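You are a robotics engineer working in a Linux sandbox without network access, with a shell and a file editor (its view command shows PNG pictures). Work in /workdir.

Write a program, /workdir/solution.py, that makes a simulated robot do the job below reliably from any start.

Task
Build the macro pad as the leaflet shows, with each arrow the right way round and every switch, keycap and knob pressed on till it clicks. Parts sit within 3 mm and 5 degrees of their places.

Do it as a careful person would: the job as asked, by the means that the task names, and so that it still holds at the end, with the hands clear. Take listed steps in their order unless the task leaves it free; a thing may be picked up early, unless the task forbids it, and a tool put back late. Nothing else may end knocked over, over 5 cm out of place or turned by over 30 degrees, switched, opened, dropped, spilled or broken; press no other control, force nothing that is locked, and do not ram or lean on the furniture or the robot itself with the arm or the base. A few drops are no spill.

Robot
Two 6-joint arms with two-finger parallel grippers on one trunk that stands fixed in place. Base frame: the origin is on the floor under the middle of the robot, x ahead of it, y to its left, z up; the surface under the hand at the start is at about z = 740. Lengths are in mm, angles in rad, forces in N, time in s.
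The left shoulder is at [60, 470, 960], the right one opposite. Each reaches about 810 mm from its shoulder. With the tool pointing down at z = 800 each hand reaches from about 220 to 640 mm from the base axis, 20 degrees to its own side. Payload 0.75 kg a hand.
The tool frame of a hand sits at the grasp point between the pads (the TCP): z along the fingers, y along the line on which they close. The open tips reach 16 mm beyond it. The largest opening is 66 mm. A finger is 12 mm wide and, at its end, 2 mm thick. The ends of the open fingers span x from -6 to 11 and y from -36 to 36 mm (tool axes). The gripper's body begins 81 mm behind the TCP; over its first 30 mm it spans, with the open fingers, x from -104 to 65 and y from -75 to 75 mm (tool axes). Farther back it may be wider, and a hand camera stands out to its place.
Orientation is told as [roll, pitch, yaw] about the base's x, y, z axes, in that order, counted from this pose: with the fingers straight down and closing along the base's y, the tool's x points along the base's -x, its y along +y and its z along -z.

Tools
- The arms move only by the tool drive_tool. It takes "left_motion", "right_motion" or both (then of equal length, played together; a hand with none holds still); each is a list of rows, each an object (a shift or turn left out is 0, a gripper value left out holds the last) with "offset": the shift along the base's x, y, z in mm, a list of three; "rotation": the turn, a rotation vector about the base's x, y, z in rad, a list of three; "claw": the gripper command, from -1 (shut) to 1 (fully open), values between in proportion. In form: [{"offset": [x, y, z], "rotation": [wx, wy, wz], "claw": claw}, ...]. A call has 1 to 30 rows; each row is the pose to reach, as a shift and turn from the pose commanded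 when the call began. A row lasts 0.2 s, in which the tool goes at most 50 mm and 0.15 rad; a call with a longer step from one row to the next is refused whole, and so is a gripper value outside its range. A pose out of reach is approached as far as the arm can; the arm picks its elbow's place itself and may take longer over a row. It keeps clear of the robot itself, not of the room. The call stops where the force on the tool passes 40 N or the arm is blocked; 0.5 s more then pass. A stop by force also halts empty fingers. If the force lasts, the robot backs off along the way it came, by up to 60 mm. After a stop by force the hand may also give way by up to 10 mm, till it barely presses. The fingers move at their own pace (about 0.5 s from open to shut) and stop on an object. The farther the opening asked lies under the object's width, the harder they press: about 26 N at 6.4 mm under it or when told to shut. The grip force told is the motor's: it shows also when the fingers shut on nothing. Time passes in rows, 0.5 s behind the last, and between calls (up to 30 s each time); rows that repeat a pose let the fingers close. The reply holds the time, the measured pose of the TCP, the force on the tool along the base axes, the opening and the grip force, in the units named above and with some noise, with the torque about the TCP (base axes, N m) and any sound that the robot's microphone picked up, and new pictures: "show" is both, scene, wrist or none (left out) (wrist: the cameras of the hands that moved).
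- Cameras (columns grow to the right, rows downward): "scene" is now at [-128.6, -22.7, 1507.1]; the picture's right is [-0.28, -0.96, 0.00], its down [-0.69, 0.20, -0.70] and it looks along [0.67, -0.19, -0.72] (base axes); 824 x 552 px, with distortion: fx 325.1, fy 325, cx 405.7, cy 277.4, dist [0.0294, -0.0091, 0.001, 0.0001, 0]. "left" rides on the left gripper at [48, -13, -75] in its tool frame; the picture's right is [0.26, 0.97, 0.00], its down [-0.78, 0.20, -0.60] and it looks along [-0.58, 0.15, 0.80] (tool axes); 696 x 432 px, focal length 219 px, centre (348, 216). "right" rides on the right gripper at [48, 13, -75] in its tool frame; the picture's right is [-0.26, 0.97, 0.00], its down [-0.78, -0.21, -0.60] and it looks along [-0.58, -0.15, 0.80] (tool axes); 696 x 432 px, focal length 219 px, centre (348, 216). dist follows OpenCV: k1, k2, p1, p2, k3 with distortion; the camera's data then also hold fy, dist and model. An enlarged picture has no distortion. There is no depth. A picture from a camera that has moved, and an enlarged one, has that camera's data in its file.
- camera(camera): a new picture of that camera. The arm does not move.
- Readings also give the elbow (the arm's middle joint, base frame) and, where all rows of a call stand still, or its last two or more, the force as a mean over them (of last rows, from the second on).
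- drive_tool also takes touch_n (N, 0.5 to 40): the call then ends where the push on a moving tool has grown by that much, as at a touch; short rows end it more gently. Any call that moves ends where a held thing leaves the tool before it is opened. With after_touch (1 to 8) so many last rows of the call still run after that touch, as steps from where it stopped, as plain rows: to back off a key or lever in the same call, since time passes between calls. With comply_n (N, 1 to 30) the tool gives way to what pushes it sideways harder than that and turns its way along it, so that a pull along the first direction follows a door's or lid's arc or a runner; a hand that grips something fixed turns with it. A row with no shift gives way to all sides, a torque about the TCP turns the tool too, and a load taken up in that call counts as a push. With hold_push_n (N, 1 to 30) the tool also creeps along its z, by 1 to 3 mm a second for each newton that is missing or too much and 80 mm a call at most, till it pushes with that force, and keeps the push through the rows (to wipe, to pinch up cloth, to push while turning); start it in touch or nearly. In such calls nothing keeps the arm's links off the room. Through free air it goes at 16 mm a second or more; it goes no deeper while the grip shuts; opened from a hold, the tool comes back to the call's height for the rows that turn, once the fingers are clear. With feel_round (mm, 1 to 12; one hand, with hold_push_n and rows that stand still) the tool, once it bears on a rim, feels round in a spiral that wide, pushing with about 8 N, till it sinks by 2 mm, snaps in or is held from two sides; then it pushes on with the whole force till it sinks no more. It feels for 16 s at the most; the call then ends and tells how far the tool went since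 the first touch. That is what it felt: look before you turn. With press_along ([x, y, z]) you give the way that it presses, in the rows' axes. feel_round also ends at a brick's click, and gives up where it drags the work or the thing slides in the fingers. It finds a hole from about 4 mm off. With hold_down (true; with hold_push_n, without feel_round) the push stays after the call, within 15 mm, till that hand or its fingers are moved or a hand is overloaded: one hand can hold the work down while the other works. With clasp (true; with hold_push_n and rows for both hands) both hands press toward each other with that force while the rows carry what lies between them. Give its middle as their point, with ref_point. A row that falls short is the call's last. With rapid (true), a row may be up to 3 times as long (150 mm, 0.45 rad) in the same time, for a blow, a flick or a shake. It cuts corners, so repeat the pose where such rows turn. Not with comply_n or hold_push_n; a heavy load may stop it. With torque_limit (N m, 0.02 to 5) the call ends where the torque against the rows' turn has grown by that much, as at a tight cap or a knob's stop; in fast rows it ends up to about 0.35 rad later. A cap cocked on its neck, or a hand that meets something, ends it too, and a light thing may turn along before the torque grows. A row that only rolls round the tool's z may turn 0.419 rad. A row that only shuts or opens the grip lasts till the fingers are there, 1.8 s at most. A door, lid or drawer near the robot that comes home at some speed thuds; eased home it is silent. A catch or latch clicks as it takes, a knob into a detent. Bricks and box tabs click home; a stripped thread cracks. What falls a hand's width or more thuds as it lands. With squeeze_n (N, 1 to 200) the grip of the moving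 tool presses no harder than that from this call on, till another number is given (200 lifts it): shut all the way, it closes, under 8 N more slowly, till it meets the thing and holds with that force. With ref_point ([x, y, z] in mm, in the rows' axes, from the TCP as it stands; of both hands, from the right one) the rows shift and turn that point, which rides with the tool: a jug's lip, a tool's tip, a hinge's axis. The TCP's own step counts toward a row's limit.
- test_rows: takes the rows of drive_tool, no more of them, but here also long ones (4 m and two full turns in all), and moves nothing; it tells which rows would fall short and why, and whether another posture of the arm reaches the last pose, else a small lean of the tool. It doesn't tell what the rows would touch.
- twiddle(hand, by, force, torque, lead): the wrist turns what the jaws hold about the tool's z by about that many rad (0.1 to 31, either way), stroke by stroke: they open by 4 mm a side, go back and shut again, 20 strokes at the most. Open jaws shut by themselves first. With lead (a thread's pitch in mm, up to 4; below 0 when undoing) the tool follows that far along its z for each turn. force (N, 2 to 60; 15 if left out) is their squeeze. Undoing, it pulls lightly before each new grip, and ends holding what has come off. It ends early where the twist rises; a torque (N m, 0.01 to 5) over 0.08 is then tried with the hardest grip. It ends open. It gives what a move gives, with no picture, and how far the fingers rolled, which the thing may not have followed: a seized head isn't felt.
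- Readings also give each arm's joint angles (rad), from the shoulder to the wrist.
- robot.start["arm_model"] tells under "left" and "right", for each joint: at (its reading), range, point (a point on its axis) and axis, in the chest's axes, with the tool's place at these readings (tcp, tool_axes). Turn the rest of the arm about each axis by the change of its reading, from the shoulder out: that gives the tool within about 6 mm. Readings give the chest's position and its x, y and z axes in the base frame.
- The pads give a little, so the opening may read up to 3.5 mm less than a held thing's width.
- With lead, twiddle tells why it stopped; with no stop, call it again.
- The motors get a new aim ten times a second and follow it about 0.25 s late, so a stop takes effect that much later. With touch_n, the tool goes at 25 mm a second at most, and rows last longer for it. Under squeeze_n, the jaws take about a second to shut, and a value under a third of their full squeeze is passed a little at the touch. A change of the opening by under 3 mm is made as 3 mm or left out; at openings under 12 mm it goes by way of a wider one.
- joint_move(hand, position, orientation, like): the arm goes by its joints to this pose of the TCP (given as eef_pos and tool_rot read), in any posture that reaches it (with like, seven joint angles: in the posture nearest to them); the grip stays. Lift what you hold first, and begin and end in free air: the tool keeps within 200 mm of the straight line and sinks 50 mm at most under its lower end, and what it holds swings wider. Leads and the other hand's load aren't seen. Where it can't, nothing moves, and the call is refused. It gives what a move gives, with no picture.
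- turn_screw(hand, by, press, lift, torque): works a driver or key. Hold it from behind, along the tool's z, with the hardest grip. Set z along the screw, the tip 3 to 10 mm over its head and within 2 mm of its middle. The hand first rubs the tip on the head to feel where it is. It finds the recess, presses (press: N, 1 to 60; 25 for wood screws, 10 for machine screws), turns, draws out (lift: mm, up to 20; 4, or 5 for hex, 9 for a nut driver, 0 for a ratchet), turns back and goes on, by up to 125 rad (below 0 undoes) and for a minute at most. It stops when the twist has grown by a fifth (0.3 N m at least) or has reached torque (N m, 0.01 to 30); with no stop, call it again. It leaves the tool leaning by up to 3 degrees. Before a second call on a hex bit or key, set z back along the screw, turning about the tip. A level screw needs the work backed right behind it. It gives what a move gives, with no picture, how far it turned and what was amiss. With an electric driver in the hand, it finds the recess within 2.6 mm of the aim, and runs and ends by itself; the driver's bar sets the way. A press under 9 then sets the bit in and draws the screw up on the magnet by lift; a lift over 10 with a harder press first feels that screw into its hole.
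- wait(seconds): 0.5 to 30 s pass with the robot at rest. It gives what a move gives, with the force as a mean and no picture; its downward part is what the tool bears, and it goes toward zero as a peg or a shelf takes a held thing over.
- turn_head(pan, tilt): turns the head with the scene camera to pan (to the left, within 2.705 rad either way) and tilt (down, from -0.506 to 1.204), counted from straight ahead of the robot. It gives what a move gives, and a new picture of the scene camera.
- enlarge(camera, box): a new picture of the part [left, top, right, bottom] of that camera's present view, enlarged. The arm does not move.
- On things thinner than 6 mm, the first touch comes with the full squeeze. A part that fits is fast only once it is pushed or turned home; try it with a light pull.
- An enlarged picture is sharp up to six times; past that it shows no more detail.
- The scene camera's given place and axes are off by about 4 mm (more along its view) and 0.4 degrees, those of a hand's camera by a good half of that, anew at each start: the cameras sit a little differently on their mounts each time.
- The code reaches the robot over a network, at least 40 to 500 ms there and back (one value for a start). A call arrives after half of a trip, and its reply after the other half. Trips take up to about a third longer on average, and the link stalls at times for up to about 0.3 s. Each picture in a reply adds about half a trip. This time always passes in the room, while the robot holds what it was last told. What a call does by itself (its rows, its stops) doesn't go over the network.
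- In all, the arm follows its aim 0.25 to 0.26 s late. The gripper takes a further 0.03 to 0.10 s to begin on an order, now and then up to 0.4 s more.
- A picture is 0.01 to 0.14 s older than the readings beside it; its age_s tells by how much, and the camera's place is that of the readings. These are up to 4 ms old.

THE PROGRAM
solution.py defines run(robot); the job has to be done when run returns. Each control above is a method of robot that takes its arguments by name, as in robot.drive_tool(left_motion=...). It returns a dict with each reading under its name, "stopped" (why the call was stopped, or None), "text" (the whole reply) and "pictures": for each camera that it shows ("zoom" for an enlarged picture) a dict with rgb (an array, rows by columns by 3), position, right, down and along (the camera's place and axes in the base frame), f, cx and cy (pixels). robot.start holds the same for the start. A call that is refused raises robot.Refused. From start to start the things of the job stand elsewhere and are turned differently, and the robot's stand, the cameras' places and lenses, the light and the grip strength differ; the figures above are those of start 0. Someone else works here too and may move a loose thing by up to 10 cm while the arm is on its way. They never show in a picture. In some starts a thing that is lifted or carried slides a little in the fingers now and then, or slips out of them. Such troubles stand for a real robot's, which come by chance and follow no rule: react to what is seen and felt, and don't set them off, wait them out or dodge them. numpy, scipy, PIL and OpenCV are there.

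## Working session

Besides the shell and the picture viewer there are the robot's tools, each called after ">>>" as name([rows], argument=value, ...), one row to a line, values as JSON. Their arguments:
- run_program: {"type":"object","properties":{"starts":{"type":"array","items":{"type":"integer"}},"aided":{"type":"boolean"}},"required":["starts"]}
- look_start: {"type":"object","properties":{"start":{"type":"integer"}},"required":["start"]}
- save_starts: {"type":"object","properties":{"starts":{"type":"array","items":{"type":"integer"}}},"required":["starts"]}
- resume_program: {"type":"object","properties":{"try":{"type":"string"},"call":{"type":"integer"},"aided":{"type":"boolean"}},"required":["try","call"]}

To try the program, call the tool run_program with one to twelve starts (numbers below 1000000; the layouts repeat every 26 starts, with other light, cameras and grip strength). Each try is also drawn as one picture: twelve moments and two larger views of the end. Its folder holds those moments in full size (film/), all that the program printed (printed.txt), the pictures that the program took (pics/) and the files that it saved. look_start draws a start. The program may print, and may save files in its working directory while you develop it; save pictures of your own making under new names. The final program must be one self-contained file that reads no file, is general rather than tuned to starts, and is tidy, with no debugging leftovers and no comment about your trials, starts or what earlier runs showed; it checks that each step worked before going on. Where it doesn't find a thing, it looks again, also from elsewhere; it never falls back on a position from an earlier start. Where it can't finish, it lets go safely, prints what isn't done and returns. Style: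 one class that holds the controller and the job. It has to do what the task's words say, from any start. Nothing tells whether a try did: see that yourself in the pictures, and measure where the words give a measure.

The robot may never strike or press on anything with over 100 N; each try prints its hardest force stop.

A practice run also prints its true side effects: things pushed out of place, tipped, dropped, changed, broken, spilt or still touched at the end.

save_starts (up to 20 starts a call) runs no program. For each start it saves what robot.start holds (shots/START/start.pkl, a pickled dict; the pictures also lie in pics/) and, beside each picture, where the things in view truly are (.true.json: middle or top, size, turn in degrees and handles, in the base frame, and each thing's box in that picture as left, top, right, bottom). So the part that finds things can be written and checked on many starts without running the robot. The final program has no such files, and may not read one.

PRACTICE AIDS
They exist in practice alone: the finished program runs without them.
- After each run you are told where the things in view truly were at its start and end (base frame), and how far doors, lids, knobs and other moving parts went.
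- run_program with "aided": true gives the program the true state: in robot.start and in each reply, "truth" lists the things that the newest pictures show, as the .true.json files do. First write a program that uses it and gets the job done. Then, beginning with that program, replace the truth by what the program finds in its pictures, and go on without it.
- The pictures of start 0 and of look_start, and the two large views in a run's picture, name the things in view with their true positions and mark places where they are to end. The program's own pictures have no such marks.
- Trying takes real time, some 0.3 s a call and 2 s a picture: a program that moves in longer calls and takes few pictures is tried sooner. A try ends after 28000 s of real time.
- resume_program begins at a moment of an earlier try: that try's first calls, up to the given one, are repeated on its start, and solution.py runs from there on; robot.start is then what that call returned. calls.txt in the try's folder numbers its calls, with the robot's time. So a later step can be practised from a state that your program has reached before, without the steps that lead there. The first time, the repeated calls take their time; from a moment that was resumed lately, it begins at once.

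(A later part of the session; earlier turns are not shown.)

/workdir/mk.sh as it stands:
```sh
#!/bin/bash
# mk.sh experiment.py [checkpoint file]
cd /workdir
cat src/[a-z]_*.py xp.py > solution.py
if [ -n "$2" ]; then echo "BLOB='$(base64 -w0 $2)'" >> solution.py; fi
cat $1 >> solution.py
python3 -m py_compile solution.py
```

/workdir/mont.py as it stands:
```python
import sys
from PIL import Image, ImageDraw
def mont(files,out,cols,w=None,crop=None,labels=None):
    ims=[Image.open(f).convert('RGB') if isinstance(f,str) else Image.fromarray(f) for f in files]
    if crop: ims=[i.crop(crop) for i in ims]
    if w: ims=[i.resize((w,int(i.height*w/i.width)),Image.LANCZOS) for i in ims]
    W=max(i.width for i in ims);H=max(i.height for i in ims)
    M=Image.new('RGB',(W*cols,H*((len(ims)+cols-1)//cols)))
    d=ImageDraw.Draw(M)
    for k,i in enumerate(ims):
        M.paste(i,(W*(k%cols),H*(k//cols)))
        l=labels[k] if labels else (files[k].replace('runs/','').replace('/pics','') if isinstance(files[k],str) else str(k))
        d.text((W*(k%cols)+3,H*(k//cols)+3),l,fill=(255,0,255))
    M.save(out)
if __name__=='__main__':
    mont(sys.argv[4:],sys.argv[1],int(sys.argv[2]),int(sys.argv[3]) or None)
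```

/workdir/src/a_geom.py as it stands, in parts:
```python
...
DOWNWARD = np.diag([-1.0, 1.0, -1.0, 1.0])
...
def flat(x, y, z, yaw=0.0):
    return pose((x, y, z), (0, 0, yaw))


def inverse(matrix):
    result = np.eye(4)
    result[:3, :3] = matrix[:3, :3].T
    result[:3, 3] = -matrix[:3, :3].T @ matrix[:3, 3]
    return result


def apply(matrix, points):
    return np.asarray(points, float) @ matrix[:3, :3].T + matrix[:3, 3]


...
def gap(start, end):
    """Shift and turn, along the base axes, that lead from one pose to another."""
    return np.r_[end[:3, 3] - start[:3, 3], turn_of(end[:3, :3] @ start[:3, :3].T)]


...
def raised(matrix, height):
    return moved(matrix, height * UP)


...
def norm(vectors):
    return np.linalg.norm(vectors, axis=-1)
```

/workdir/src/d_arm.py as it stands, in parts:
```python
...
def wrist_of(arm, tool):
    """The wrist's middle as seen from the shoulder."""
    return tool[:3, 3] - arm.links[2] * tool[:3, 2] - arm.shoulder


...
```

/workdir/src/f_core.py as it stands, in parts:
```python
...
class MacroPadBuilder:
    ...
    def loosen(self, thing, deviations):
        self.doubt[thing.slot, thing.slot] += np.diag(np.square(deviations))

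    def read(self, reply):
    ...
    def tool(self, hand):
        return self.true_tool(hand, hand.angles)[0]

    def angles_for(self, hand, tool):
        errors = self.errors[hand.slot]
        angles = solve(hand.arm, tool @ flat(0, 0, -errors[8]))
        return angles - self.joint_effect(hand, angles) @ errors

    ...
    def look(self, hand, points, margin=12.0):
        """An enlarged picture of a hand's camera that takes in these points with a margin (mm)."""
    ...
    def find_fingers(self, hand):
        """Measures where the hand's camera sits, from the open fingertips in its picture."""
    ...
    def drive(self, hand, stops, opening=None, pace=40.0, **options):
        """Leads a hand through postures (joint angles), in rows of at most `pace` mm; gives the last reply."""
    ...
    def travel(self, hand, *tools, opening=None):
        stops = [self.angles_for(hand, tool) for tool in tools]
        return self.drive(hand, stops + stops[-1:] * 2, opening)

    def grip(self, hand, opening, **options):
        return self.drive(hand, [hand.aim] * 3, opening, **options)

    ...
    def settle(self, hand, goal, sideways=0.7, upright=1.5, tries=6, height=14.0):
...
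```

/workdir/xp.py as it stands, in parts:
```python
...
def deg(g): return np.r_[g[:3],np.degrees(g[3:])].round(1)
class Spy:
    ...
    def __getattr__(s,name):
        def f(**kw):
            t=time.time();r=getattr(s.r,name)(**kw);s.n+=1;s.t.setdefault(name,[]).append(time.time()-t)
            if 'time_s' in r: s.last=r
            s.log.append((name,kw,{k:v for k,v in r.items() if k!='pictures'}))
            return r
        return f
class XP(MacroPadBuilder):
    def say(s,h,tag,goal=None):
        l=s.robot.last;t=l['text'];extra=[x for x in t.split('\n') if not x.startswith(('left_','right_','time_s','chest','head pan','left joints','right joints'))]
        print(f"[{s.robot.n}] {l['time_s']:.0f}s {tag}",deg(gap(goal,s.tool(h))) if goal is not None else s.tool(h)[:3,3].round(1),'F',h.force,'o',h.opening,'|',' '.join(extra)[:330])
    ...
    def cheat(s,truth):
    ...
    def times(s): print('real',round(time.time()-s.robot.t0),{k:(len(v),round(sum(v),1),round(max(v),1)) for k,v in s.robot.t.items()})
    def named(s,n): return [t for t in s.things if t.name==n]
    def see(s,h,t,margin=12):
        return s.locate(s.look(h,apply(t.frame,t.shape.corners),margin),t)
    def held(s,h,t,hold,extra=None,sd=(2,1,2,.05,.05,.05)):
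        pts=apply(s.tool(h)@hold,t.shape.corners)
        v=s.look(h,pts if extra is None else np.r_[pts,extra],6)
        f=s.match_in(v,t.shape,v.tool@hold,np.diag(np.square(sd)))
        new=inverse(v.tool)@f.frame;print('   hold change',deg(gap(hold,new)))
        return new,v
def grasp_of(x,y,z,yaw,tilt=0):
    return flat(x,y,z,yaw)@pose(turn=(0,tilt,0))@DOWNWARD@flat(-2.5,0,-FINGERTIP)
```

View /workdir/tmp/a.png

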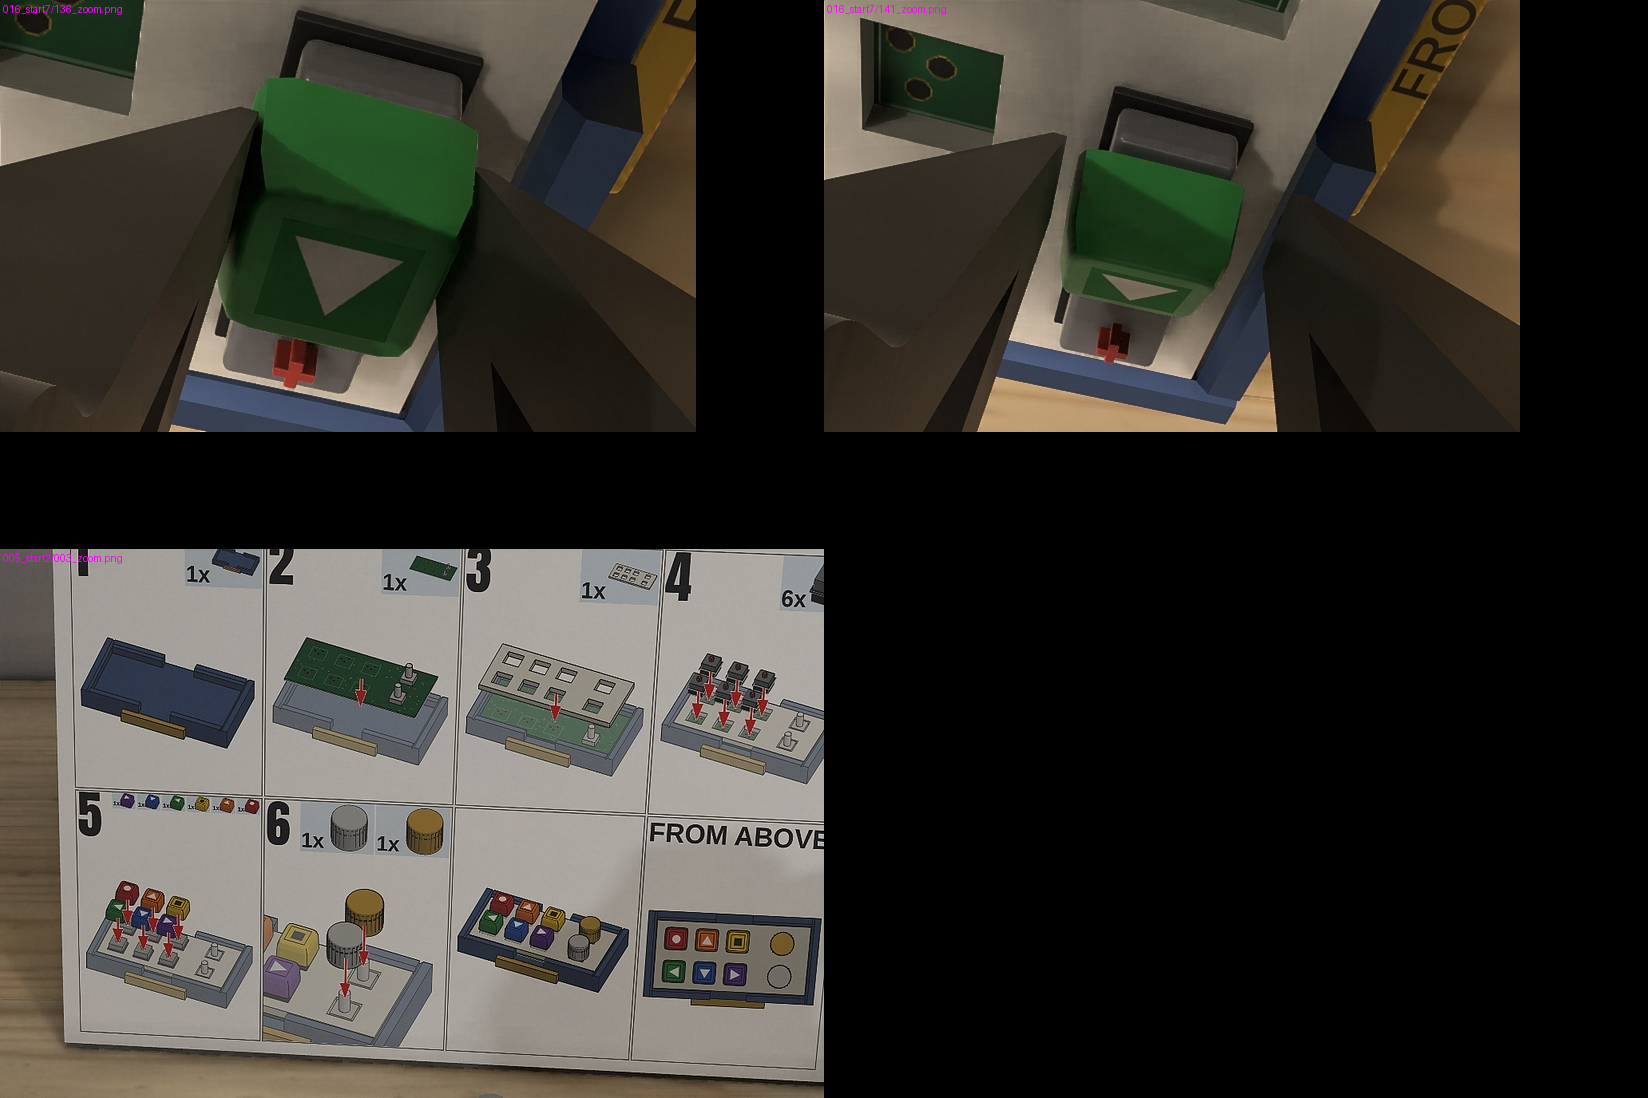

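```bash
cd /workdir
python3 - <<'EOF'
s=open('xp.py').read()
s=s.replace("            if 'time_s' in r: s.last=r\n","            if 'time_s' in r: s.last=r\n            if r.get('stopped') and 'limit' in str(r['stopped']) or 'blocked' in str(r.get('stopped')): print('!!STOP',s.n,r['stopped'][:110])\n")
open('xp.py','w').write(s)
EOF
cat > e8.py <<'EOF'
def pick(s,h,t,G,opening):
    s.travel(h,raised(s.tool(h),30),raised(t.frame@G,70),raised(t.frame@G,25),opening=opening)
    s.see(h,t)
    ok=s.settle(h,t.frame@G,1.5,1.5,tries=3);s.say(h,f'at {ok}',t.frame@G)
    s.grip(h,0)
    hold=inverse(s.tool(h))@t.frame
    s.travel(h,raised(s.tool(h),50))
    hold,_=s.held(h,t,hold,sd=(2,2,.3,.03,.03,.03));print('hold vs plan',deg(gap(inverse(G),hold)))
    return hold
def cost(s,h,T):
    q=s.angles_for(h,T);return max(norm(wrist_of(h.arm,T))-540,0)+40*abs(q[3])+100*max(abs(q[5])-2.7,0)+100*max(.5-q[4],0)+2*max(T[0,3]-560,0)
def run(robot):
    s=XP(Spy(robot));L,R=s.hands
    s.cheat(robot.start['truth']);mode=int(abs(robot.start['left_eef_pos'][0])*10)%2
    board=s.named('board')[0]
    free=lambda t:norm(t.frame[:2,3]-board.frame[:2,3])>80
    opts=[]
    for h in s.hands:
      for c in [t for t in s.things if t.kind=='cap' and free(t)]:
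        for w in filter(free,s.named('switch')):
          for tilt in(0,-.15,-.3):
            G=min((grasp_of(0,0,3,k*np.pi/2,tilt) for k in range(4)),key=lambda G:cost(s,h,c.frame@G))
            S=min((flat(0,0,11.5,k*np.pi/2) for k in range(4)),key=lambda S:cost(s,h,w.frame@S@G))
            opts.append((cost(s,h,c.frame@G)+cost(s,h,w.frame@S@G)+150*abs(tilt),h,c,w,G,S,tilt))
    k,h,c,w,G,S,tilt=min(opts,key=lambda o:o[0]);print('cost',k,h.name,c.name,tilt,'mode',mode)
    o=R if h is L else L;sg=1 if h is L else -1
    s.travel(o,flat(270,-430*sg,1000)@DOWNWARD)
    s.travel(h,flat(380,150*sg,900,-.7*sg)@DOWNWARD);s.find_fingers(h)
    s.see(h,s.named('plate')[0],25)
    hold=pick(s,h,c,G,32)
    goal=lambda:w.frame@S@inverse(hold)
    s.travel(h,raised(goal(),70),goal()@flat(-22,0,-28));s.see(h,w)
    for attempt in range(3):
        ok=s.settle(h,raised(goal(),7),.5,2,height=10,tries=4);s.say(h,f'over {ok}',goal())
        if (mode+attempt)%2==0:
            for f in(4,10,20):
                s.drive(h,[h.aim]*5,hold_push_n=f,press_along=[0,0,-1]);s.say(h,f'push{f}',goal())
                if 'heard' in s.robot.last['text']:break
        else:
            s.drive(h,[h.aim]*3,hold_push_n=18,feel_round=2,press_along=[0,0,-1]);s.say(h,'feel',goal())
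        heard='heard' in s.robot.last['text']
        s.look(h,apply(w.frame,w.shape.corners),12)
        if heard: break
        s.travel(h,goal()@flat(0,0,-15),goal()@flat(-22,0,-28));s.loosen(w,[2,2,0,0,0,.05]);s.see(h,w)
    s.grip(h,26);s.travel(h,raised(s.tool(h),25));s.look(h,apply(w.frame,w.shape.corners),15)
    s.times()
EOF
./mk.sh e8.py
```

```text
(no output)
```

>>> run_program(starts=[0,7,10,12,20], aided=true)

```text
start 0: the program ran to its end; ended at 86 s after 46 calls; force stops 1, the hardest at 47 N; side effects: none; picture: runs/017_start0/film.png
truly, at the start (base frame, mm): macro pad case middle [520.0, -60.0, 750.0], turned -145.0 degrees; keypad circuit board middle [389.0, -315.0, 749.0], turned 157.0 degrees; switch plate middle [338.0, -146.0, 756.0], turned -78.0 degrees; key switch middle [338.0, 86.0, 748.0], turned -123.0 degrees; red keycap middle [602.0, -211.0, 746.0], turned -87.0 degrees; key switch middle [377.0, 59.0, 748.0], turned -100.0 degrees; orange keycap middle [559.0, -158.0, 746.0], turned 74.0 degrees; key switch middle [462.0, 75.0, 748.0], turned -88.0 degrees; yellow keycap middle [500.0, -217.0, 746.0], turned 22.0 degrees; key switch middle [405.0, -47.0, 748.0], turned -119.0 degrees; green keycap middle [425.0, -188.0, 746.0], turned -156.0 degrees; key switch middle [509.0, 85.0, 748.0], turned -72.0 degrees; blue keycap middle [451.0, -297.0, 746.0], turned 90.0 degrees; key switch middle [424.0, 68.0, 748.0], turned -70.0 degrees; purple keycap middle [382.0, -262.0, 746.0], turned 100.0 degrees; gold knob middle [563.0, 117.0, 748.0], turned 20.0 degrees
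truly, at the end (base frame, mm): macro pad case middle [520.0, -60.0, 750.0], turned -145.0 degrees; keypad circuit board middle [389.0, -315.0, 749.0], turned 157.0 degrees; switch plate middle [338.0, -146.0, 756.0], turned -78.0 degrees; key switch middle [338.0, 86.0, 748.0], turned -123.0 degrees; key switch middle [377.0, 59.0, 748.0], turned -100.0 degrees; key switch middle [462.0, 75.0, 748.0], turned -88.0 degrees; yellow keycap middle [405.0, -43.0, 746.0], turned 150.0 degrees; key switch middle [370.0, -57.0, 748.0], turned -126.0 degrees; green keycap middle [425.0, -188.0, 746.0], turned -156.0 degrees; key switch middle [509.0, 85.0, 748.0], turned -72.0 degrees; blue keycap middle [451.0, -297.0, 746.0], turned 90.0 degrees; key switch middle [424.0, 68.0, 748.0], turned -70.0 degrees; purple keycap middle [382.0, -262.0, 746.0], turned 100.0 degrees; gold knob middle [563.0, 117.0, 748.0], turned 20.0 degrees; board rest middle [330.0, -15.0, 747.0], turned -90.0 degrees; plate rest middle [338.0, -146.0, 747.0], turned -78.0 degrees
cost 5.477290466077577 right yellow 0 mode 0
   fit 4 0.84 669 [ 1.5  9.9  0.8  1.5 -1.  -1.6] sd [16.  16.5 10.9  2.5  2.6  4.3]
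   fit 6 0.6 228 [-2.4 -1.5 -0.6 -0.3  0.7  0.2] sd [2.7 3.1 1.5 0.5 0.6 1.6]
[9] 16s at True [ 0.8  0.2 -1.1 -0.1  0.   0.2] F [-3.8 -1.2  1.2] o 32.0 | 
   fit 12 0.57 259 [-0.5 -0.3  0.5  0.8  0.9  0.6] sd [2.  2.  0.3 1.7 1.7 1.7]
   hold change [ 0.6 -0.1 -0.5 -1.1  0.6 -0.7]
hold vs plan [ 2.1  0.1 -1.7 -1.2  0.7 -0.4]
   fit 15 0.64 367 [-2.1  1.1  0.5  0.3 -0.4 -0.2] sd [2.5 2.5 0.9 0.4 0.4 1.4]
[19] 34s over False [ 0.7  0.1  6.6  0.  -0.  -0.1] F [-1.4 -1.7 -0.3] o 17.2 | 
[20] 35s push4 [ 1.6  1.1  0.9  0.1 -0.2 -0.1] F [-3.7 -4.2  9.3] o 17.2 | 
[21] 37s push10 [ 2.8  2.8  1.   0.5 -0.6 -0.1] F [-1.6 -2.7 10.8] o 17.2 | 
[22] 38s push20 [ 5.3  5.3 -0.2  1.1 -1.1 -0.1] F [-3.4 -4.9 19.2] o 17.3 | 
   fit 25 0.1 367 [-4.7 -2.9 -0.   0.  -0.  -1.7] sd [2.1 2.1 0.5 0.4 0.4 2.9]
[29] 49s over False [ 0.6 -1.7  3.8 -0.3  0.2 -0.3] F [-3.8 -3.3  8.8] o 17.2 | 
[30] 66s feel [ 0.5 -2.1  3.9  0.6 -0.5 -0.8] F [4.8 6.4 9.6] o 17.2 | the right tool went since the first touch: [0.1, -0.6, 0.1]
   fit 33 0.06 351 [-3.5  8.1  0.1  0.  -0.  -2.1] sd [2.9 2.9 0.5 0.4 0.4 4.1]
[37] 76s over False [-1.2 -1.2  7.3 -0.1  0.2 -0.2] F [-2.7 -2.7  1.9] o 17.2 | 
[38] 78s push4 [-0.5 -0.4 -6.3  0.1  0.  -0.2] F [-1.1 -1.9  0.6] o 17.2 | 
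[39] 79s push10 [  1.5   2.  -11.2   0.6  -0.5   0. ] F [-3.8 -5.2 12. ] o 17.2 | 
[40] 81s push20 [  3.3   4.  -11.4   1.   -0.9   0. ] F [-5.9 -6.5 20.5] o 17.2 | 
   fit 43 0.18 265 [ 0.1  0.2 -0.4 -0.1  0.  -0.1] sd [3.5 3.5 0.6 0.4 0.4 5. ]
!!STOP 45 stopped in row 3 (right hand): the force on the tool passed its limit at 47 N (the readings are from after the
real 152 {'drive_tool': (34, 137.6, 35.7), 'enlarge': (12, 12.7, 1.7)}

start 7: the program ran to its end; ended at 88 s after 44 calls; force stops 0; side effects: none; picture: runs/017_start7/film.png
truly, at the start (base frame, mm): macro pad case middle [470.0, 109.0, 750.0], turned 170.0 degrees; keypad circuit board middle [338.0, 306.0, 749.0], turned 147.0 degrees; switch plate middle [328.0, 60.0, 756.0], turned -87.0 degrees; key switch middle [462.0, 190.0, 748.0], turned -84.0 degrees; red keycap middle [521.0, -12.0, 746.0], turned -81.0 degrees; key switch middle [382.0, 211.0, 748.0], turned -127.0 degrees; orange keycap middle [471.0, -13.0, 746.0], turned -30.0 degrees; key switch middle [438.0, 283.0, 748.0], turned -110.0 degrees; yellow keycap middle [415.0, -25.0, 746.0], turned -67.0 degrees; key switch middle [579.0, 239.0, 748.0], turned -78.0 degrees; green keycap middle [459.0, 29.0, 746.0], turned 129.0 degrees; key switch middle [488.0, 275.0, 748.0], turned -121.0 degrees; blue keycap middle [512.0, -97.0, 746.0], turned -91.0 degrees; key switch middle [478.0, 237.0, 748.0], turned -80.0 degrees; purple keycap middle [366.0, -108.0, 746.0], turned 160.0 degrees; gold knob middle [567.0, 296.0, 748.0], turned -112.0 degrees
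truly, at the end (base frame, mm): macro pad case middle [470.0, 109.0, 750.0], turned 170.0 degrees; keypad circuit board middle [338.0, 306.0, 749.0], turned 147.0 degrees; switch plate middle [328.0, 60.0, 756.0], turned -87.0 degrees; key switch middle [462.0, 190.0, 748.0], turned -84.0 degrees; red keycap middle [521.0, -12.0, 746.0], turned -81.0 degrees; key switch middle [393.0, 205.0, 748.0], turned -131.0 degrees; orange keycap middle [471.0, -13.0, 746.0], turned -30.0 degrees; key switch middle [438.0, 283.0, 748.0], turned -110.0 degrees; yellow keycap middle [415.0, -25.0, 746.0], turned -67.0 degrees; key switch middle [579.0, 239.0, 748.0], turned -78.0 degrees; green keycap middle [426.0, 190.0, 746.0], turned -13.0 degrees; key switch middle [488.0, 275.0, 748.0], turned -121.0 degrees; blue keycap middle [512.0, -97.0, 746.0], turned -91.0 degrees; key switch middle [478.0, 237.0, 748.0], turned -80.0 degrees; purple keycap middle [366.0, -108.0, 746.0], turned 160.0 degrees; gold knob middle [567.0, 296.0, 748.0], turned -112.0 degrees
cost 48.498838327794 left green -0.15 mode 0
   fit 4 0.86 510 [ 1.2 -1.4  1.5 -0.2 -0.1  0.1] sd [16.9 16.6 13.   2.5  2.5  4.3]
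   fit 6 0.69 231 [-1.7  0.9  0.3  0.1  0.2  0.4] sd [3.2 3.1 2.5 0.4 0.6 1.5]
[9] 18s at False [ 0.9  1.4 -3.3 -0.1 -0.2  0. ] F [-3.9  3.9  1.9] o 32.1 | 
   fit 12 0.66 232 [ 1.8 -0.6  0.1 -0.2  0.2 -1.3] sd [2.  2.  0.3 1.7 1.7 1.7]
   hold change [-1.6  1.   0.1  0.4 -0.   1.2]
hold vs plan [-1.8 -0.5 -3.4  0.5  0.2  1.1]
   fit 14 0.64 357 [ 0.9 -0.3 -2.2 -0.2  0.1  0.2] sd [2.7 2.5 1.  0.4 0.4 1.4]
[17] 32s over True [ 0.2 -0.4  7.7  0.  -0.1 -0.3] F [-0.3  0.7  1.3] o 17.4 | 
[18] 34s push4 [ 1.6 -1.7  2.8 -0.3 -0.5 -0.3] F [-2.6  2.1  6.9] o 17.4 | 
[19] 35s push10 [ 3.5 -3.   2.8 -0.5 -0.7 -0.3] F [-2.6  3.3  9.7] o 17.4 | 
[20] 37s push20 [ 5.9 -4.9  2.  -1.  -1.3 -0.4] F [-3.7  3.7 18.4] o 17.4 | 
   fit 23 0.6 349 [ 3.1 -2.6 -0.4  0.1  0.   0.6] sd [2.1 2.1 0.6 0.3 0.4 2.9]
[27] 48s over False [-1.   1.5  3.3  0.3  0.4 -0.1] F [-2.7  1.4  3.4] o 17.4 | 
[28] 66s feel [-0.5  0.4  3.  -0.1 -0.4 -1.2] F [ 1.2 -0.4  8.4] o 17.4 | the left tool went since the first touch: [-0.3, -0.7, 0.0]
   fit 31 0.58 355 [ 0.2  0.6 -0.1 -0.   0.   0.4] sd [2.1 2.1 0.5 0.3 0.3 2.9]
[35] 77s over False [-0.5  1.8  6.4  0.2  0.2  0. ] F [-2.2  1.7  0.2] o 17.4 | 
[36] 79s push4 [ 0.9  0.6  3.1 -0.1 -0.2 -0.1] F [-2.1  2.2  8.6] o 17.4 | 
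[37] 81s push10 [ 2.3 -0.6  3.  -0.4 -0.5 -0.1] F [-0.9  0.5 11.1] o 17.4 | 
[38] 82s push20 [ 5.1 -2.5  2.5 -0.9 -1.2 -0.2] F [-3.3  2.3 19.4] o 17.4 | 
   fit 41 0.35 266 [ 6.5 -3.9  0.2  0.1  0.1 -5.2] sd [2.1 2.1 0.5 0.3 0.3 2.9]
real 163 {'drive_tool': (32, 144.3, 38.9), 'enlarge': (12, 16.1, 2.0)}

start 10: the program ran to its end; ended at 86 s after 45 calls; force stops 1, the hardest at 57 N; side effects: none; picture: runs/017_start10/film.png
truly, at the start (base frame, mm): macro pad case middle [460.0, 56.0, 750.0], turned -85.0 degrees; keypad circuit board middle [586.0, 59.0, 749.0], turned -104.0 degrees; switch plate middle [297.0, -69.0, 756.0], turned -96.0 degrees; key switch middle [410.0, 241.0, 748.0], turned -128.0 degrees; red keycap middle [520.0, -107.0, 746.0], turned -96.0 degrees; key switch middle [329.0, 50.0, 748.0], turned -96.0 degrees; orange keycap middle [473.0, -72.0, 746.0], turned 39.0 degrees; key switch middle [412.0, 180.0, 748.0], turned -95.0 degrees; yellow keycap middle [448.0, -179.0, 746.0], turned 1.0 degrees; key switch middle [469.0, 225.0, 748.0], turned -103.0 degrees; green keycap middle [385.0, -82.0, 746.0], turned -8.0 degrees; key switch middle [539.0, 224.0, 748.0], turned -104.0 degrees; blue keycap middle [510.0, -150.0, 746.0], turned -47.0 degrees; key switch middle [545.0, 172.0, 748.0], turned -87.0 degrees; purple keycap middle [458.0, -130.0, 746.0], turned -94.0 degrees; gold knob middle [593.0, 190.0, 748.0], turned 55.0 degrees
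truly, at the end (base frame, mm): macro pad case middle [460.0, 56.0, 750.0], turned -85.0 degrees; keypad circuit board middle [586.0, 59.0, 749.0], turned -104.0 degrees; switch plate middle [297.0, -69.0, 756.0], turned -96.0 degrees; key switch middle [410.0, 241.0, 748.0], turned -128.0 degrees; red keycap middle [520.0, -107.0, 746.0], turned -96.0 degrees; key switch middle [321.0, 56.0, 748.0], turned -96.0 degrees; orange keycap middle [473.0, -72.0, 746.0], turned 39.0 degrees; key switch middle [412.0, 180.0, 748.0], turned -95.0 degrees; yellow keycap middle [448.0, -179.0, 746.0], turned 1.0 degrees; key switch middle [469.0, 225.0, 748.0], turned -103.0 degrees; green keycap middle [385.0, -82.0, 746.0], turned -8.0 degrees; key switch middle [539.0, 224.0, 748.0], turned -104.0 degrees; blue keycap middle [323.0, 77.0, 746.0], turned 31.0 degrees; key switch middle [545.0, 172.0, 748.0], turned -87.0 degrees; purple keycap middle [458.0, -130.0, 746.0], turned -94.0 degrees; gold knob middle [593.0, 190.0, 748.0], turned 55.0 degrees
cost 43.92766282375871 right blue -0.15 mode 0
   fit 4 0.75 579 [-3.1 -5.8  1.5 -0.9  0.2  1.5] sd [16.9 17.6 12.4  2.5  2.6  4.3]
   fit 6 0.44 221 [ 0.1  0.8 -1.6  0.1  0.1  0.9] sd [2.9 3.2 2.2 0.4 0.5 1.5]
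[9] 16s at False [-1.6 -3.8 -2.7 -0.6  0.4  1. ] F [-11.6  -7.   13. ] o 32.4 | 
   fit 12 0.06 249 [ 1.5 -5.4 -0.   0.8  0.1 -0. ] sd [2.  2.  0.3 1.7 1.7 1.7]
   hold change [ 2.7 -4.9 -0.4 -0.6 -0.5  0.1]
hold vs plan [ 1.6 -5.3 -2.9 -0.5 -0.4  1.5]
   fit 14 0.56 356 [ 0.6  1.  -1.8  0.3  0.   0.5] sd [2.6 2.4 0.9 0.5 0.4 1.4]
[18] 31s over False [ 0.5 -0.6  6.5  0.  -0.  -0.1] F [-1.8 -4.   1.1] o 20.2 | 
[19] 33s push4 [ 2.5  2.3  2.7  0.8 -0.4 -0. ] F [-1.9 -2.9  6.8] o 20.2 | 
[20] 35s push10 [ 2.7  2.7  2.5  0.9 -0.6 -0. ] F [-3.9 -5.7 11.1] o 20.2 | 
[21] 36s push20 [ 4.8  6.4  2.9  1.9 -1.  -0.1] F [-3.3 -6.5 19.1] o 20.2 | 
   fit 24 0.27 344 [-7.   7.4 -0.1 -0.1 -0.  -2.4] sd [2.1 2.1 0.6 0.4 0.3 2.9]
[28] 47s over False [ 0.2 -1.1  5.5  0.1 -0.  -0.2] F [-2.6 -4.4  1.1] o 14.6 | 
[29] 66s feel [ 0.6 -1.6 -8.5  1.9 -0.9 -0.8] F [3.9 8.7 7.8] o 14.6 | the right tool went since the first touch: [-0.3, -0.5, 0.2]
   fit 32 0.48 242 [-4.2  2.7 -0.1  0.3  0.1 -0.4] sd [2.9 2.9 0.6 0.4 0.3 4.1]
[36] 76s over False [-0.7 -1.1  5.8 -0.1  0.2 -0.3] F [-2.2 -4.6  1.3] o 14.6 | 
[37] 78s push4 [-0.2 -0.7 -7.9 -0.1  0.1 -0.3] F [-1.4 -3.5  1.1] o 14.6 | 
[38] 80s push10 [ 1.1  1.6 -8.8  0.5 -0.4 -0.3] F [-5.2 -9.4 13.3] o 14.6 | 
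[39] 81s push20 [ 1.9  2.8 -8.8  0.8 -0.6 -0.4] F [ -6.3 -10.9  20.1] o 14.6 | 
!!STOP 41 stopped in row 3 (right hand): the force on the tool passed its limit at 57 N (the readings are from after the
   fit 42 0.42 224 [-2.9  6.9  0.9 -0.1  0.   1.1] sd [2.1 2.1 0.5 0.4 0.3 2.9]
real 158 {'drive_tool': (33, 141.7, 39.0), 'enlarge': (12, 14.4, 2.0)}

start 12: the program ran to its end; ended at 110 s after 45 calls; force stops 0; side effects: none; picture: runs/017_start12/film.png
truly, at the start (base frame, mm): macro pad case middle [535.0, 1.0, 750.0], turned -170.0 degrees; keypad circuit board middle [414.0, 39.0, 749.0], turned 91.0 degrees; switch plate middle [306.0, -40.0, 756.0], turned -93.0 degrees; key switch middle [349.0, 262.0, 748.0], turned -74.0 degrees; red keycap middle [538.0, -97.0, 746.0], turned -98.0 degrees; key switch middle [451.0, 95.0, 748.0], turned -93.0 degrees; orange keycap middle [424.0, -92.0, 746.0], turned 130.0 degrees; key switch middle [451.0, 136.0, 748.0], turned -69.0 degrees; yellow keycap middle [609.0, -119.0, 746.0], turned 37.0 degrees; key switch middle [610.0, 171.0, 748.0], turned -56.0 degrees; green keycap middle [466.0, -92.0, 746.0], turned 124.0 degrees; key switch middle [446.0, 265.0, 748.0], turned -116.0 degrees; blue keycap middle [369.0, -81.0, 746.0], turned -116.0 degrees; key switch middle [487.0, 130.0, 748.0], turned -122.0 degrees; purple keycap middle [387.0, -118.0, 746.0], turned 88.0 degrees; gold knob middle [624.0, 241.0, 748.0], turned -22.0 degrees
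truly, at the end (base frame, mm): macro pad case middle [535.0, 1.0, 750.0], turned -170.0 degrees; keypad circuit board middle [414.0, 39.0, 749.0], turned 91.0 degrees; switch plate middle [300.0, -39.0, 756.0], turned -97.0 degrees; key switch middle [349.0, 262.0, 748.0], turned -74.0 degrees; red keycap middle [538.0, -97.0, 746.0], turned -98.0 degrees; key switch middle [451.0, 95.0, 748.0], turned -93.0 degrees; orange keycap middle [424.0, -92.0, 746.0], turned 130.0 degrees; key switch middle [451.0, 136.0, 748.0], turned -69.0 degrees; yellow keycap middle [609.0, -119.0, 746.0], turned 37.0 degrees; key switch middle [610.0, 171.0, 748.0], turned -56.0 degrees; green keycap middle [466.0, -92.0, 746.0], turned 124.0 degrees; key switch middle [446.0, 265.0, 748.0], turned -116.0 degrees; blue keycap middle [369.0, -81.0, 746.0], turned -116.0 degrees; key switch middle [487.0, 130.0, 748.0], turned -122.0 degrees; purple keycap middle [387.0, -118.0, 746.0], turned 88.0 degrees; gold knob middle [624.0, 241.0, 748.0], turned -22.0 degrees
cost 89.73986014672352 left blue 0 mode 1
   fit 4 0.86 530 [-0.9 -7.9 11.8 -2.1  1.1  0.7] sd [20.4 17.3 16.   2.5  2.6  4.3]
   fit 7 0.33 212 [ -6.2   9.7 -11.2   0.6   1.6   0.5] sd [3.1 2.8 2.5 0.5 0.5 1.4]
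[10] 20s at False [-20.8  37.5  -3.9   2.    1.2   0.7] F [ 0.7 -3.6  4.4] o 31.8 | 
   fit 13 0.05 350 [ 3.3 -5.8 -0.  -0.5 -2.  -1.7] sd [2.  2.  0.3 1.7 1.7 1.7]
   hold change [ 4.   5.3 -0.6 -0.1  2.1  1.6]
hold vs plan [38.5 31.4 -6.  -1.6  3.8  2.2]
   fit 16 0.65 380 [-2.   1.  -3.4 -0.4  0.2  0.2] sd [4.1 3.  1.6 0.4 0.5 1.4]
[20] 41s over False [ 1.9  0.7 10.9 -0.1 -0.3  0.1] F [-1.7  1.2  2.2] o 0.0 | 
[21] 59s feel [  2.    0.4 -11.3  -0.9  -1.1  -0.2] F [-5.6  4.3 13. ] o 0.0 | the left tool went since the first touch: [-0.7, 0.5, 0.1]
   fit 24 0.66 369 [-0.2 -0.3 -0.5  0.2 -0.1 -0.1] sd [2.1 2.1 0.7 0.3 0.4 2.9]
[28] 71s over False [ 2.1  0.8  4.3 -0.  -0.2 -0.3] F [-0.9  1.2  1.1] o 0.0 | 
[29] 72s push4 [ 2.2  0.5 -7.2 -0.1 -0.2 -0.3] F [-1.8  1.4  0.4] o 0.0 | 
[30] 74s push10 [  2.9   0.  -11.1  -0.2  -0.2  -0.3] F [-11.1   6.6  18.2] o 0.0 | 
[31] 76s push20 [  3.    0.  -11.2  -0.2  -0.2  -0.3] F [-12.8   7.7  22.6] o 0.0 | 
   fit 34 0.63 375 [-0.1 -0.3 -0.   0.1 -0.  -0. ] sd [2.1 2.1 0.5 0.3 0.3 2.9]
[38] 87s over False [ 1.1  0.6  4.6  0.  -0.1 -0.1] F [-1.8  1.3  1. ] o 0.0 | 
[39] 105s feel [  2.6  -0.  -10.4  -0.7  -1.2  -1.1] F [-2.7  1.6  9.7] o 0.0 | the left tool went since the first touch: [-0.1, 0.1, 0.1]
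   fit 42 0.66 376 [-0.1 -0.  -0.1  0.1  0.  -0. ] sd [2.1 2.1 0.5 0.3 0.3 2.9]
real 140 {'drive_tool': (33, 122.0, 24.4), 'enlarge': (12, 15.9, 1.8)}

start 20: the program ran to its end; ended at 116 s after 45 calls; force stops 1, the hardest at 40 N; side effects: none; picture: runs/017_start20/film.png
truly, at the start (base frame, mm): macro pad case middle [460.0, 88.0, 750.0], turned -21.0 degrees; keypad circuit board middle [485.0, -91.0, 756.0], turned 22.0 degrees; switch plate middle [304.0, 36.0, 756.0], turned -95.0 degrees; key switch middle [382.0, 215.0, 748.0], turned 116.0 degrees; key switch middle [503.0, 196.0, 748.0], turned -117.0 degrees; orange keycap middle [466.0, -52.0, 746.0], turned 102.0 degrees; key switch middle [361.0, 276.0, 748.0], turned -114.0 degrees; yellow keycap middle [527.0, -125.0, 746.0], turned 112.0 degrees; key switch middle [465.0, 174.0, 748.0], turned -65.0 degrees; green keycap middle [377.0, -39.0, 746.0], turned -103.0 degrees; key switch middle [577.0, 267.0, 748.0], turned -126.0 degrees; blue keycap middle [483.0, -224.0, 746.0], turned -145.0 degrees; key switch middle [497.0, 284.0, 748.0], turned -114.0 degrees; purple keycap middle [390.0, -104.0, 746.0], turned -77.0 degrees; gold knob middle [563.0, 200.0, 748.0], turned 137.0 degrees; silver knob middle [587.0, -88.0, 748.0], turned -99.0 degrees
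truly, at the end (base frame, mm): macro pad case middle [460.0, 88.0, 750.0], turned -21.0 degrees; keypad circuit board middle [485.0, -91.0, 756.0], turned 22.0 degrees; switch plate middle [304.0, 36.0, 756.0], turned -95.0 degrees; key switch middle [382.0, 215.0, 748.0], turned 116.0 degrees; key switch middle [503.0, 196.0, 748.0], turned -117.0 degrees; orange keycap middle [466.0, -52.0, 746.0], turned 102.0 degrees; key switch middle [361.0, 276.0, 748.0], turned -114.0 degrees; yellow keycap middle [527.0, -125.0, 746.0], turned 112.0 degrees; key switch middle [465.0, 174.0, 748.0], turned -65.0 degrees; green keycap middle [477.0, 258.0, 746.0], turned 5.0 degrees; key switch middle [577.0, 267.0, 748.0], turned -126.0 degrees; blue keycap middle [483.0, -224.0, 746.0], turned -145.0 degrees; key switch middle [483.0, 294.0, 748.0], turned -124.0 degrees; purple keycap middle [390.0, -104.0, 746.0], turned -77.0 degrees; gold knob middle [563.0, 200.0, 748.0], turned 137.0 degrees; silver knob middle [587.0, -88.0, 748.0], turned -99.0 degrees
cost 57.90073475743325 left green 0 mode 1
   fit 4 0.83 568 [ 10.6 -11.4   2.   -0.9  -1.1   3.7] sd [17.5 17.3 13.4  2.5  2.6  4.3]
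   fit 7 0.68 234 [-1.4 -1.3  1.1 -0.1 -0.3  0.3] sd [3.1 2.8 2.7 0.5 0.6 1.5]
[10] 22s at False [ 0.7  2.2 -1.4  0.4 -0.1  0.4] F [-4.6  6.   1.7] o 32.0 | 
   fit 13 0.19 179 [-3.5 -1.1 -0.  -0.  -0.6 -0.2] sd [2.  2.  0.3 1.7 1.7 1.7]
   hold change [ 1.8  3.2 -0.   0.6 -0.1  0.1]
hold vs plan [ 3.3  4.2 -1.6  0.5  0.2  0.5]
   fit 16 0.65 367 [-2.5  2.1 -2.3 -0.3 -0.1  0.2] sd [2.8 2.4 0.8 0.4 0.4 1.4]
[20] 42s over False [ 1.2  0.6  6.2  0.   0.  -0.2] F [-3.7  1.1  1.2] o 9.8 | 
[21] 60s feel [ 3.2 -0.3  5.2 -0.2 -1.3  0.8] F [ 3.3 -1.8  9.6] o 9.8 | the left tool went since the first touch: [0.9, -0.1, 0.0]
   fit 24 0.67 376 [-5.2 -0.8 -0.4  0.  -0.2  0.5] sd [2.1 2.1 0.5 0.3 0.4 2.9]
[28] 73s over False [ 0.1 -0.7  6.3 -0.1 -0.1 -0. ] F [-3.1  1.5  0.7] o 9.8 | 
[29] 74s push4 [ 2.3 -0.8  1.4 -0.2 -0.5 -0. ] F [-3.5  1.1  5.4] o 9.8 | 
[30] 76s push10 [ 3.8 -1.4  1.1 -0.4 -0.9 -0. ] F [-4.1  1.   9.5] o 9.8 | 
[31] 78s push20 [ 7.4 -3.4 -0.1 -0.8 -1.7 -0.1] F [-5.2  2.  21. ] o 9.8 | 
   fit 34 0.27 230 [ 8.4 -5.4  0.2  0.   0.  -1.8] sd [2.1 2.1 0.5 0.3 0.3 2.9]
!!STOP 36 stopped in row 8 (left hand): the force on the tool passed its limit at 40 N (the readings are from after the 
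[38] 91s over False [ 3.1  1.7 15.3  0.4  0.1  0. ] F [-3.7  0.6  1.9] o 9.8 | stops so far: 1, the hardest at 40 N
[39] 109s feel [ 4.6  1.3  4.1  0.3 -0.8  1. ] F [-5.   1.1  8.9] o 9.8 | the left tool went since the first touch: [0.2, 0.4, -1.7] stops so far: 1, the hardest at 40 N
   fit 42 0.6 388 [-4.8  8.   0.1 -0.1  0.1 -0.2] sd [2.9 2.9 0.5 0.3 0.3 4.1]
real 205 {'drive_tool': (33, 182.3, 35.0), 'enlarge': (12, 20.5, 2.5)}
```

```bash
cd /workdir && python3 mont.py tmp/a.png 4 420 $(ls runs/017_start20/fit_*.jpg | sed -n '2,3p') $(ls runs/017_start20/pics/*zoom.png | sed -n '6p;8p') $(ls runs/017_start10/fit_*.jpg | sed -n '2,3p') $(ls runs/017_start10/pics/*zoom.png | sed -n '6p;8p') $(ls runs/017_start12/fit_*.jpg | sed -n '2,3p') $(ls runs/017_start7/pics/*zoom.png | sed -n '6p;8p') $(ls runs/017_start0/fit_*.jpg | sed -n '2,4p')  $(ls runs/017_start0/pics/*zoom.png | sed -n '6p') && echo ok
```

```text
ok
```

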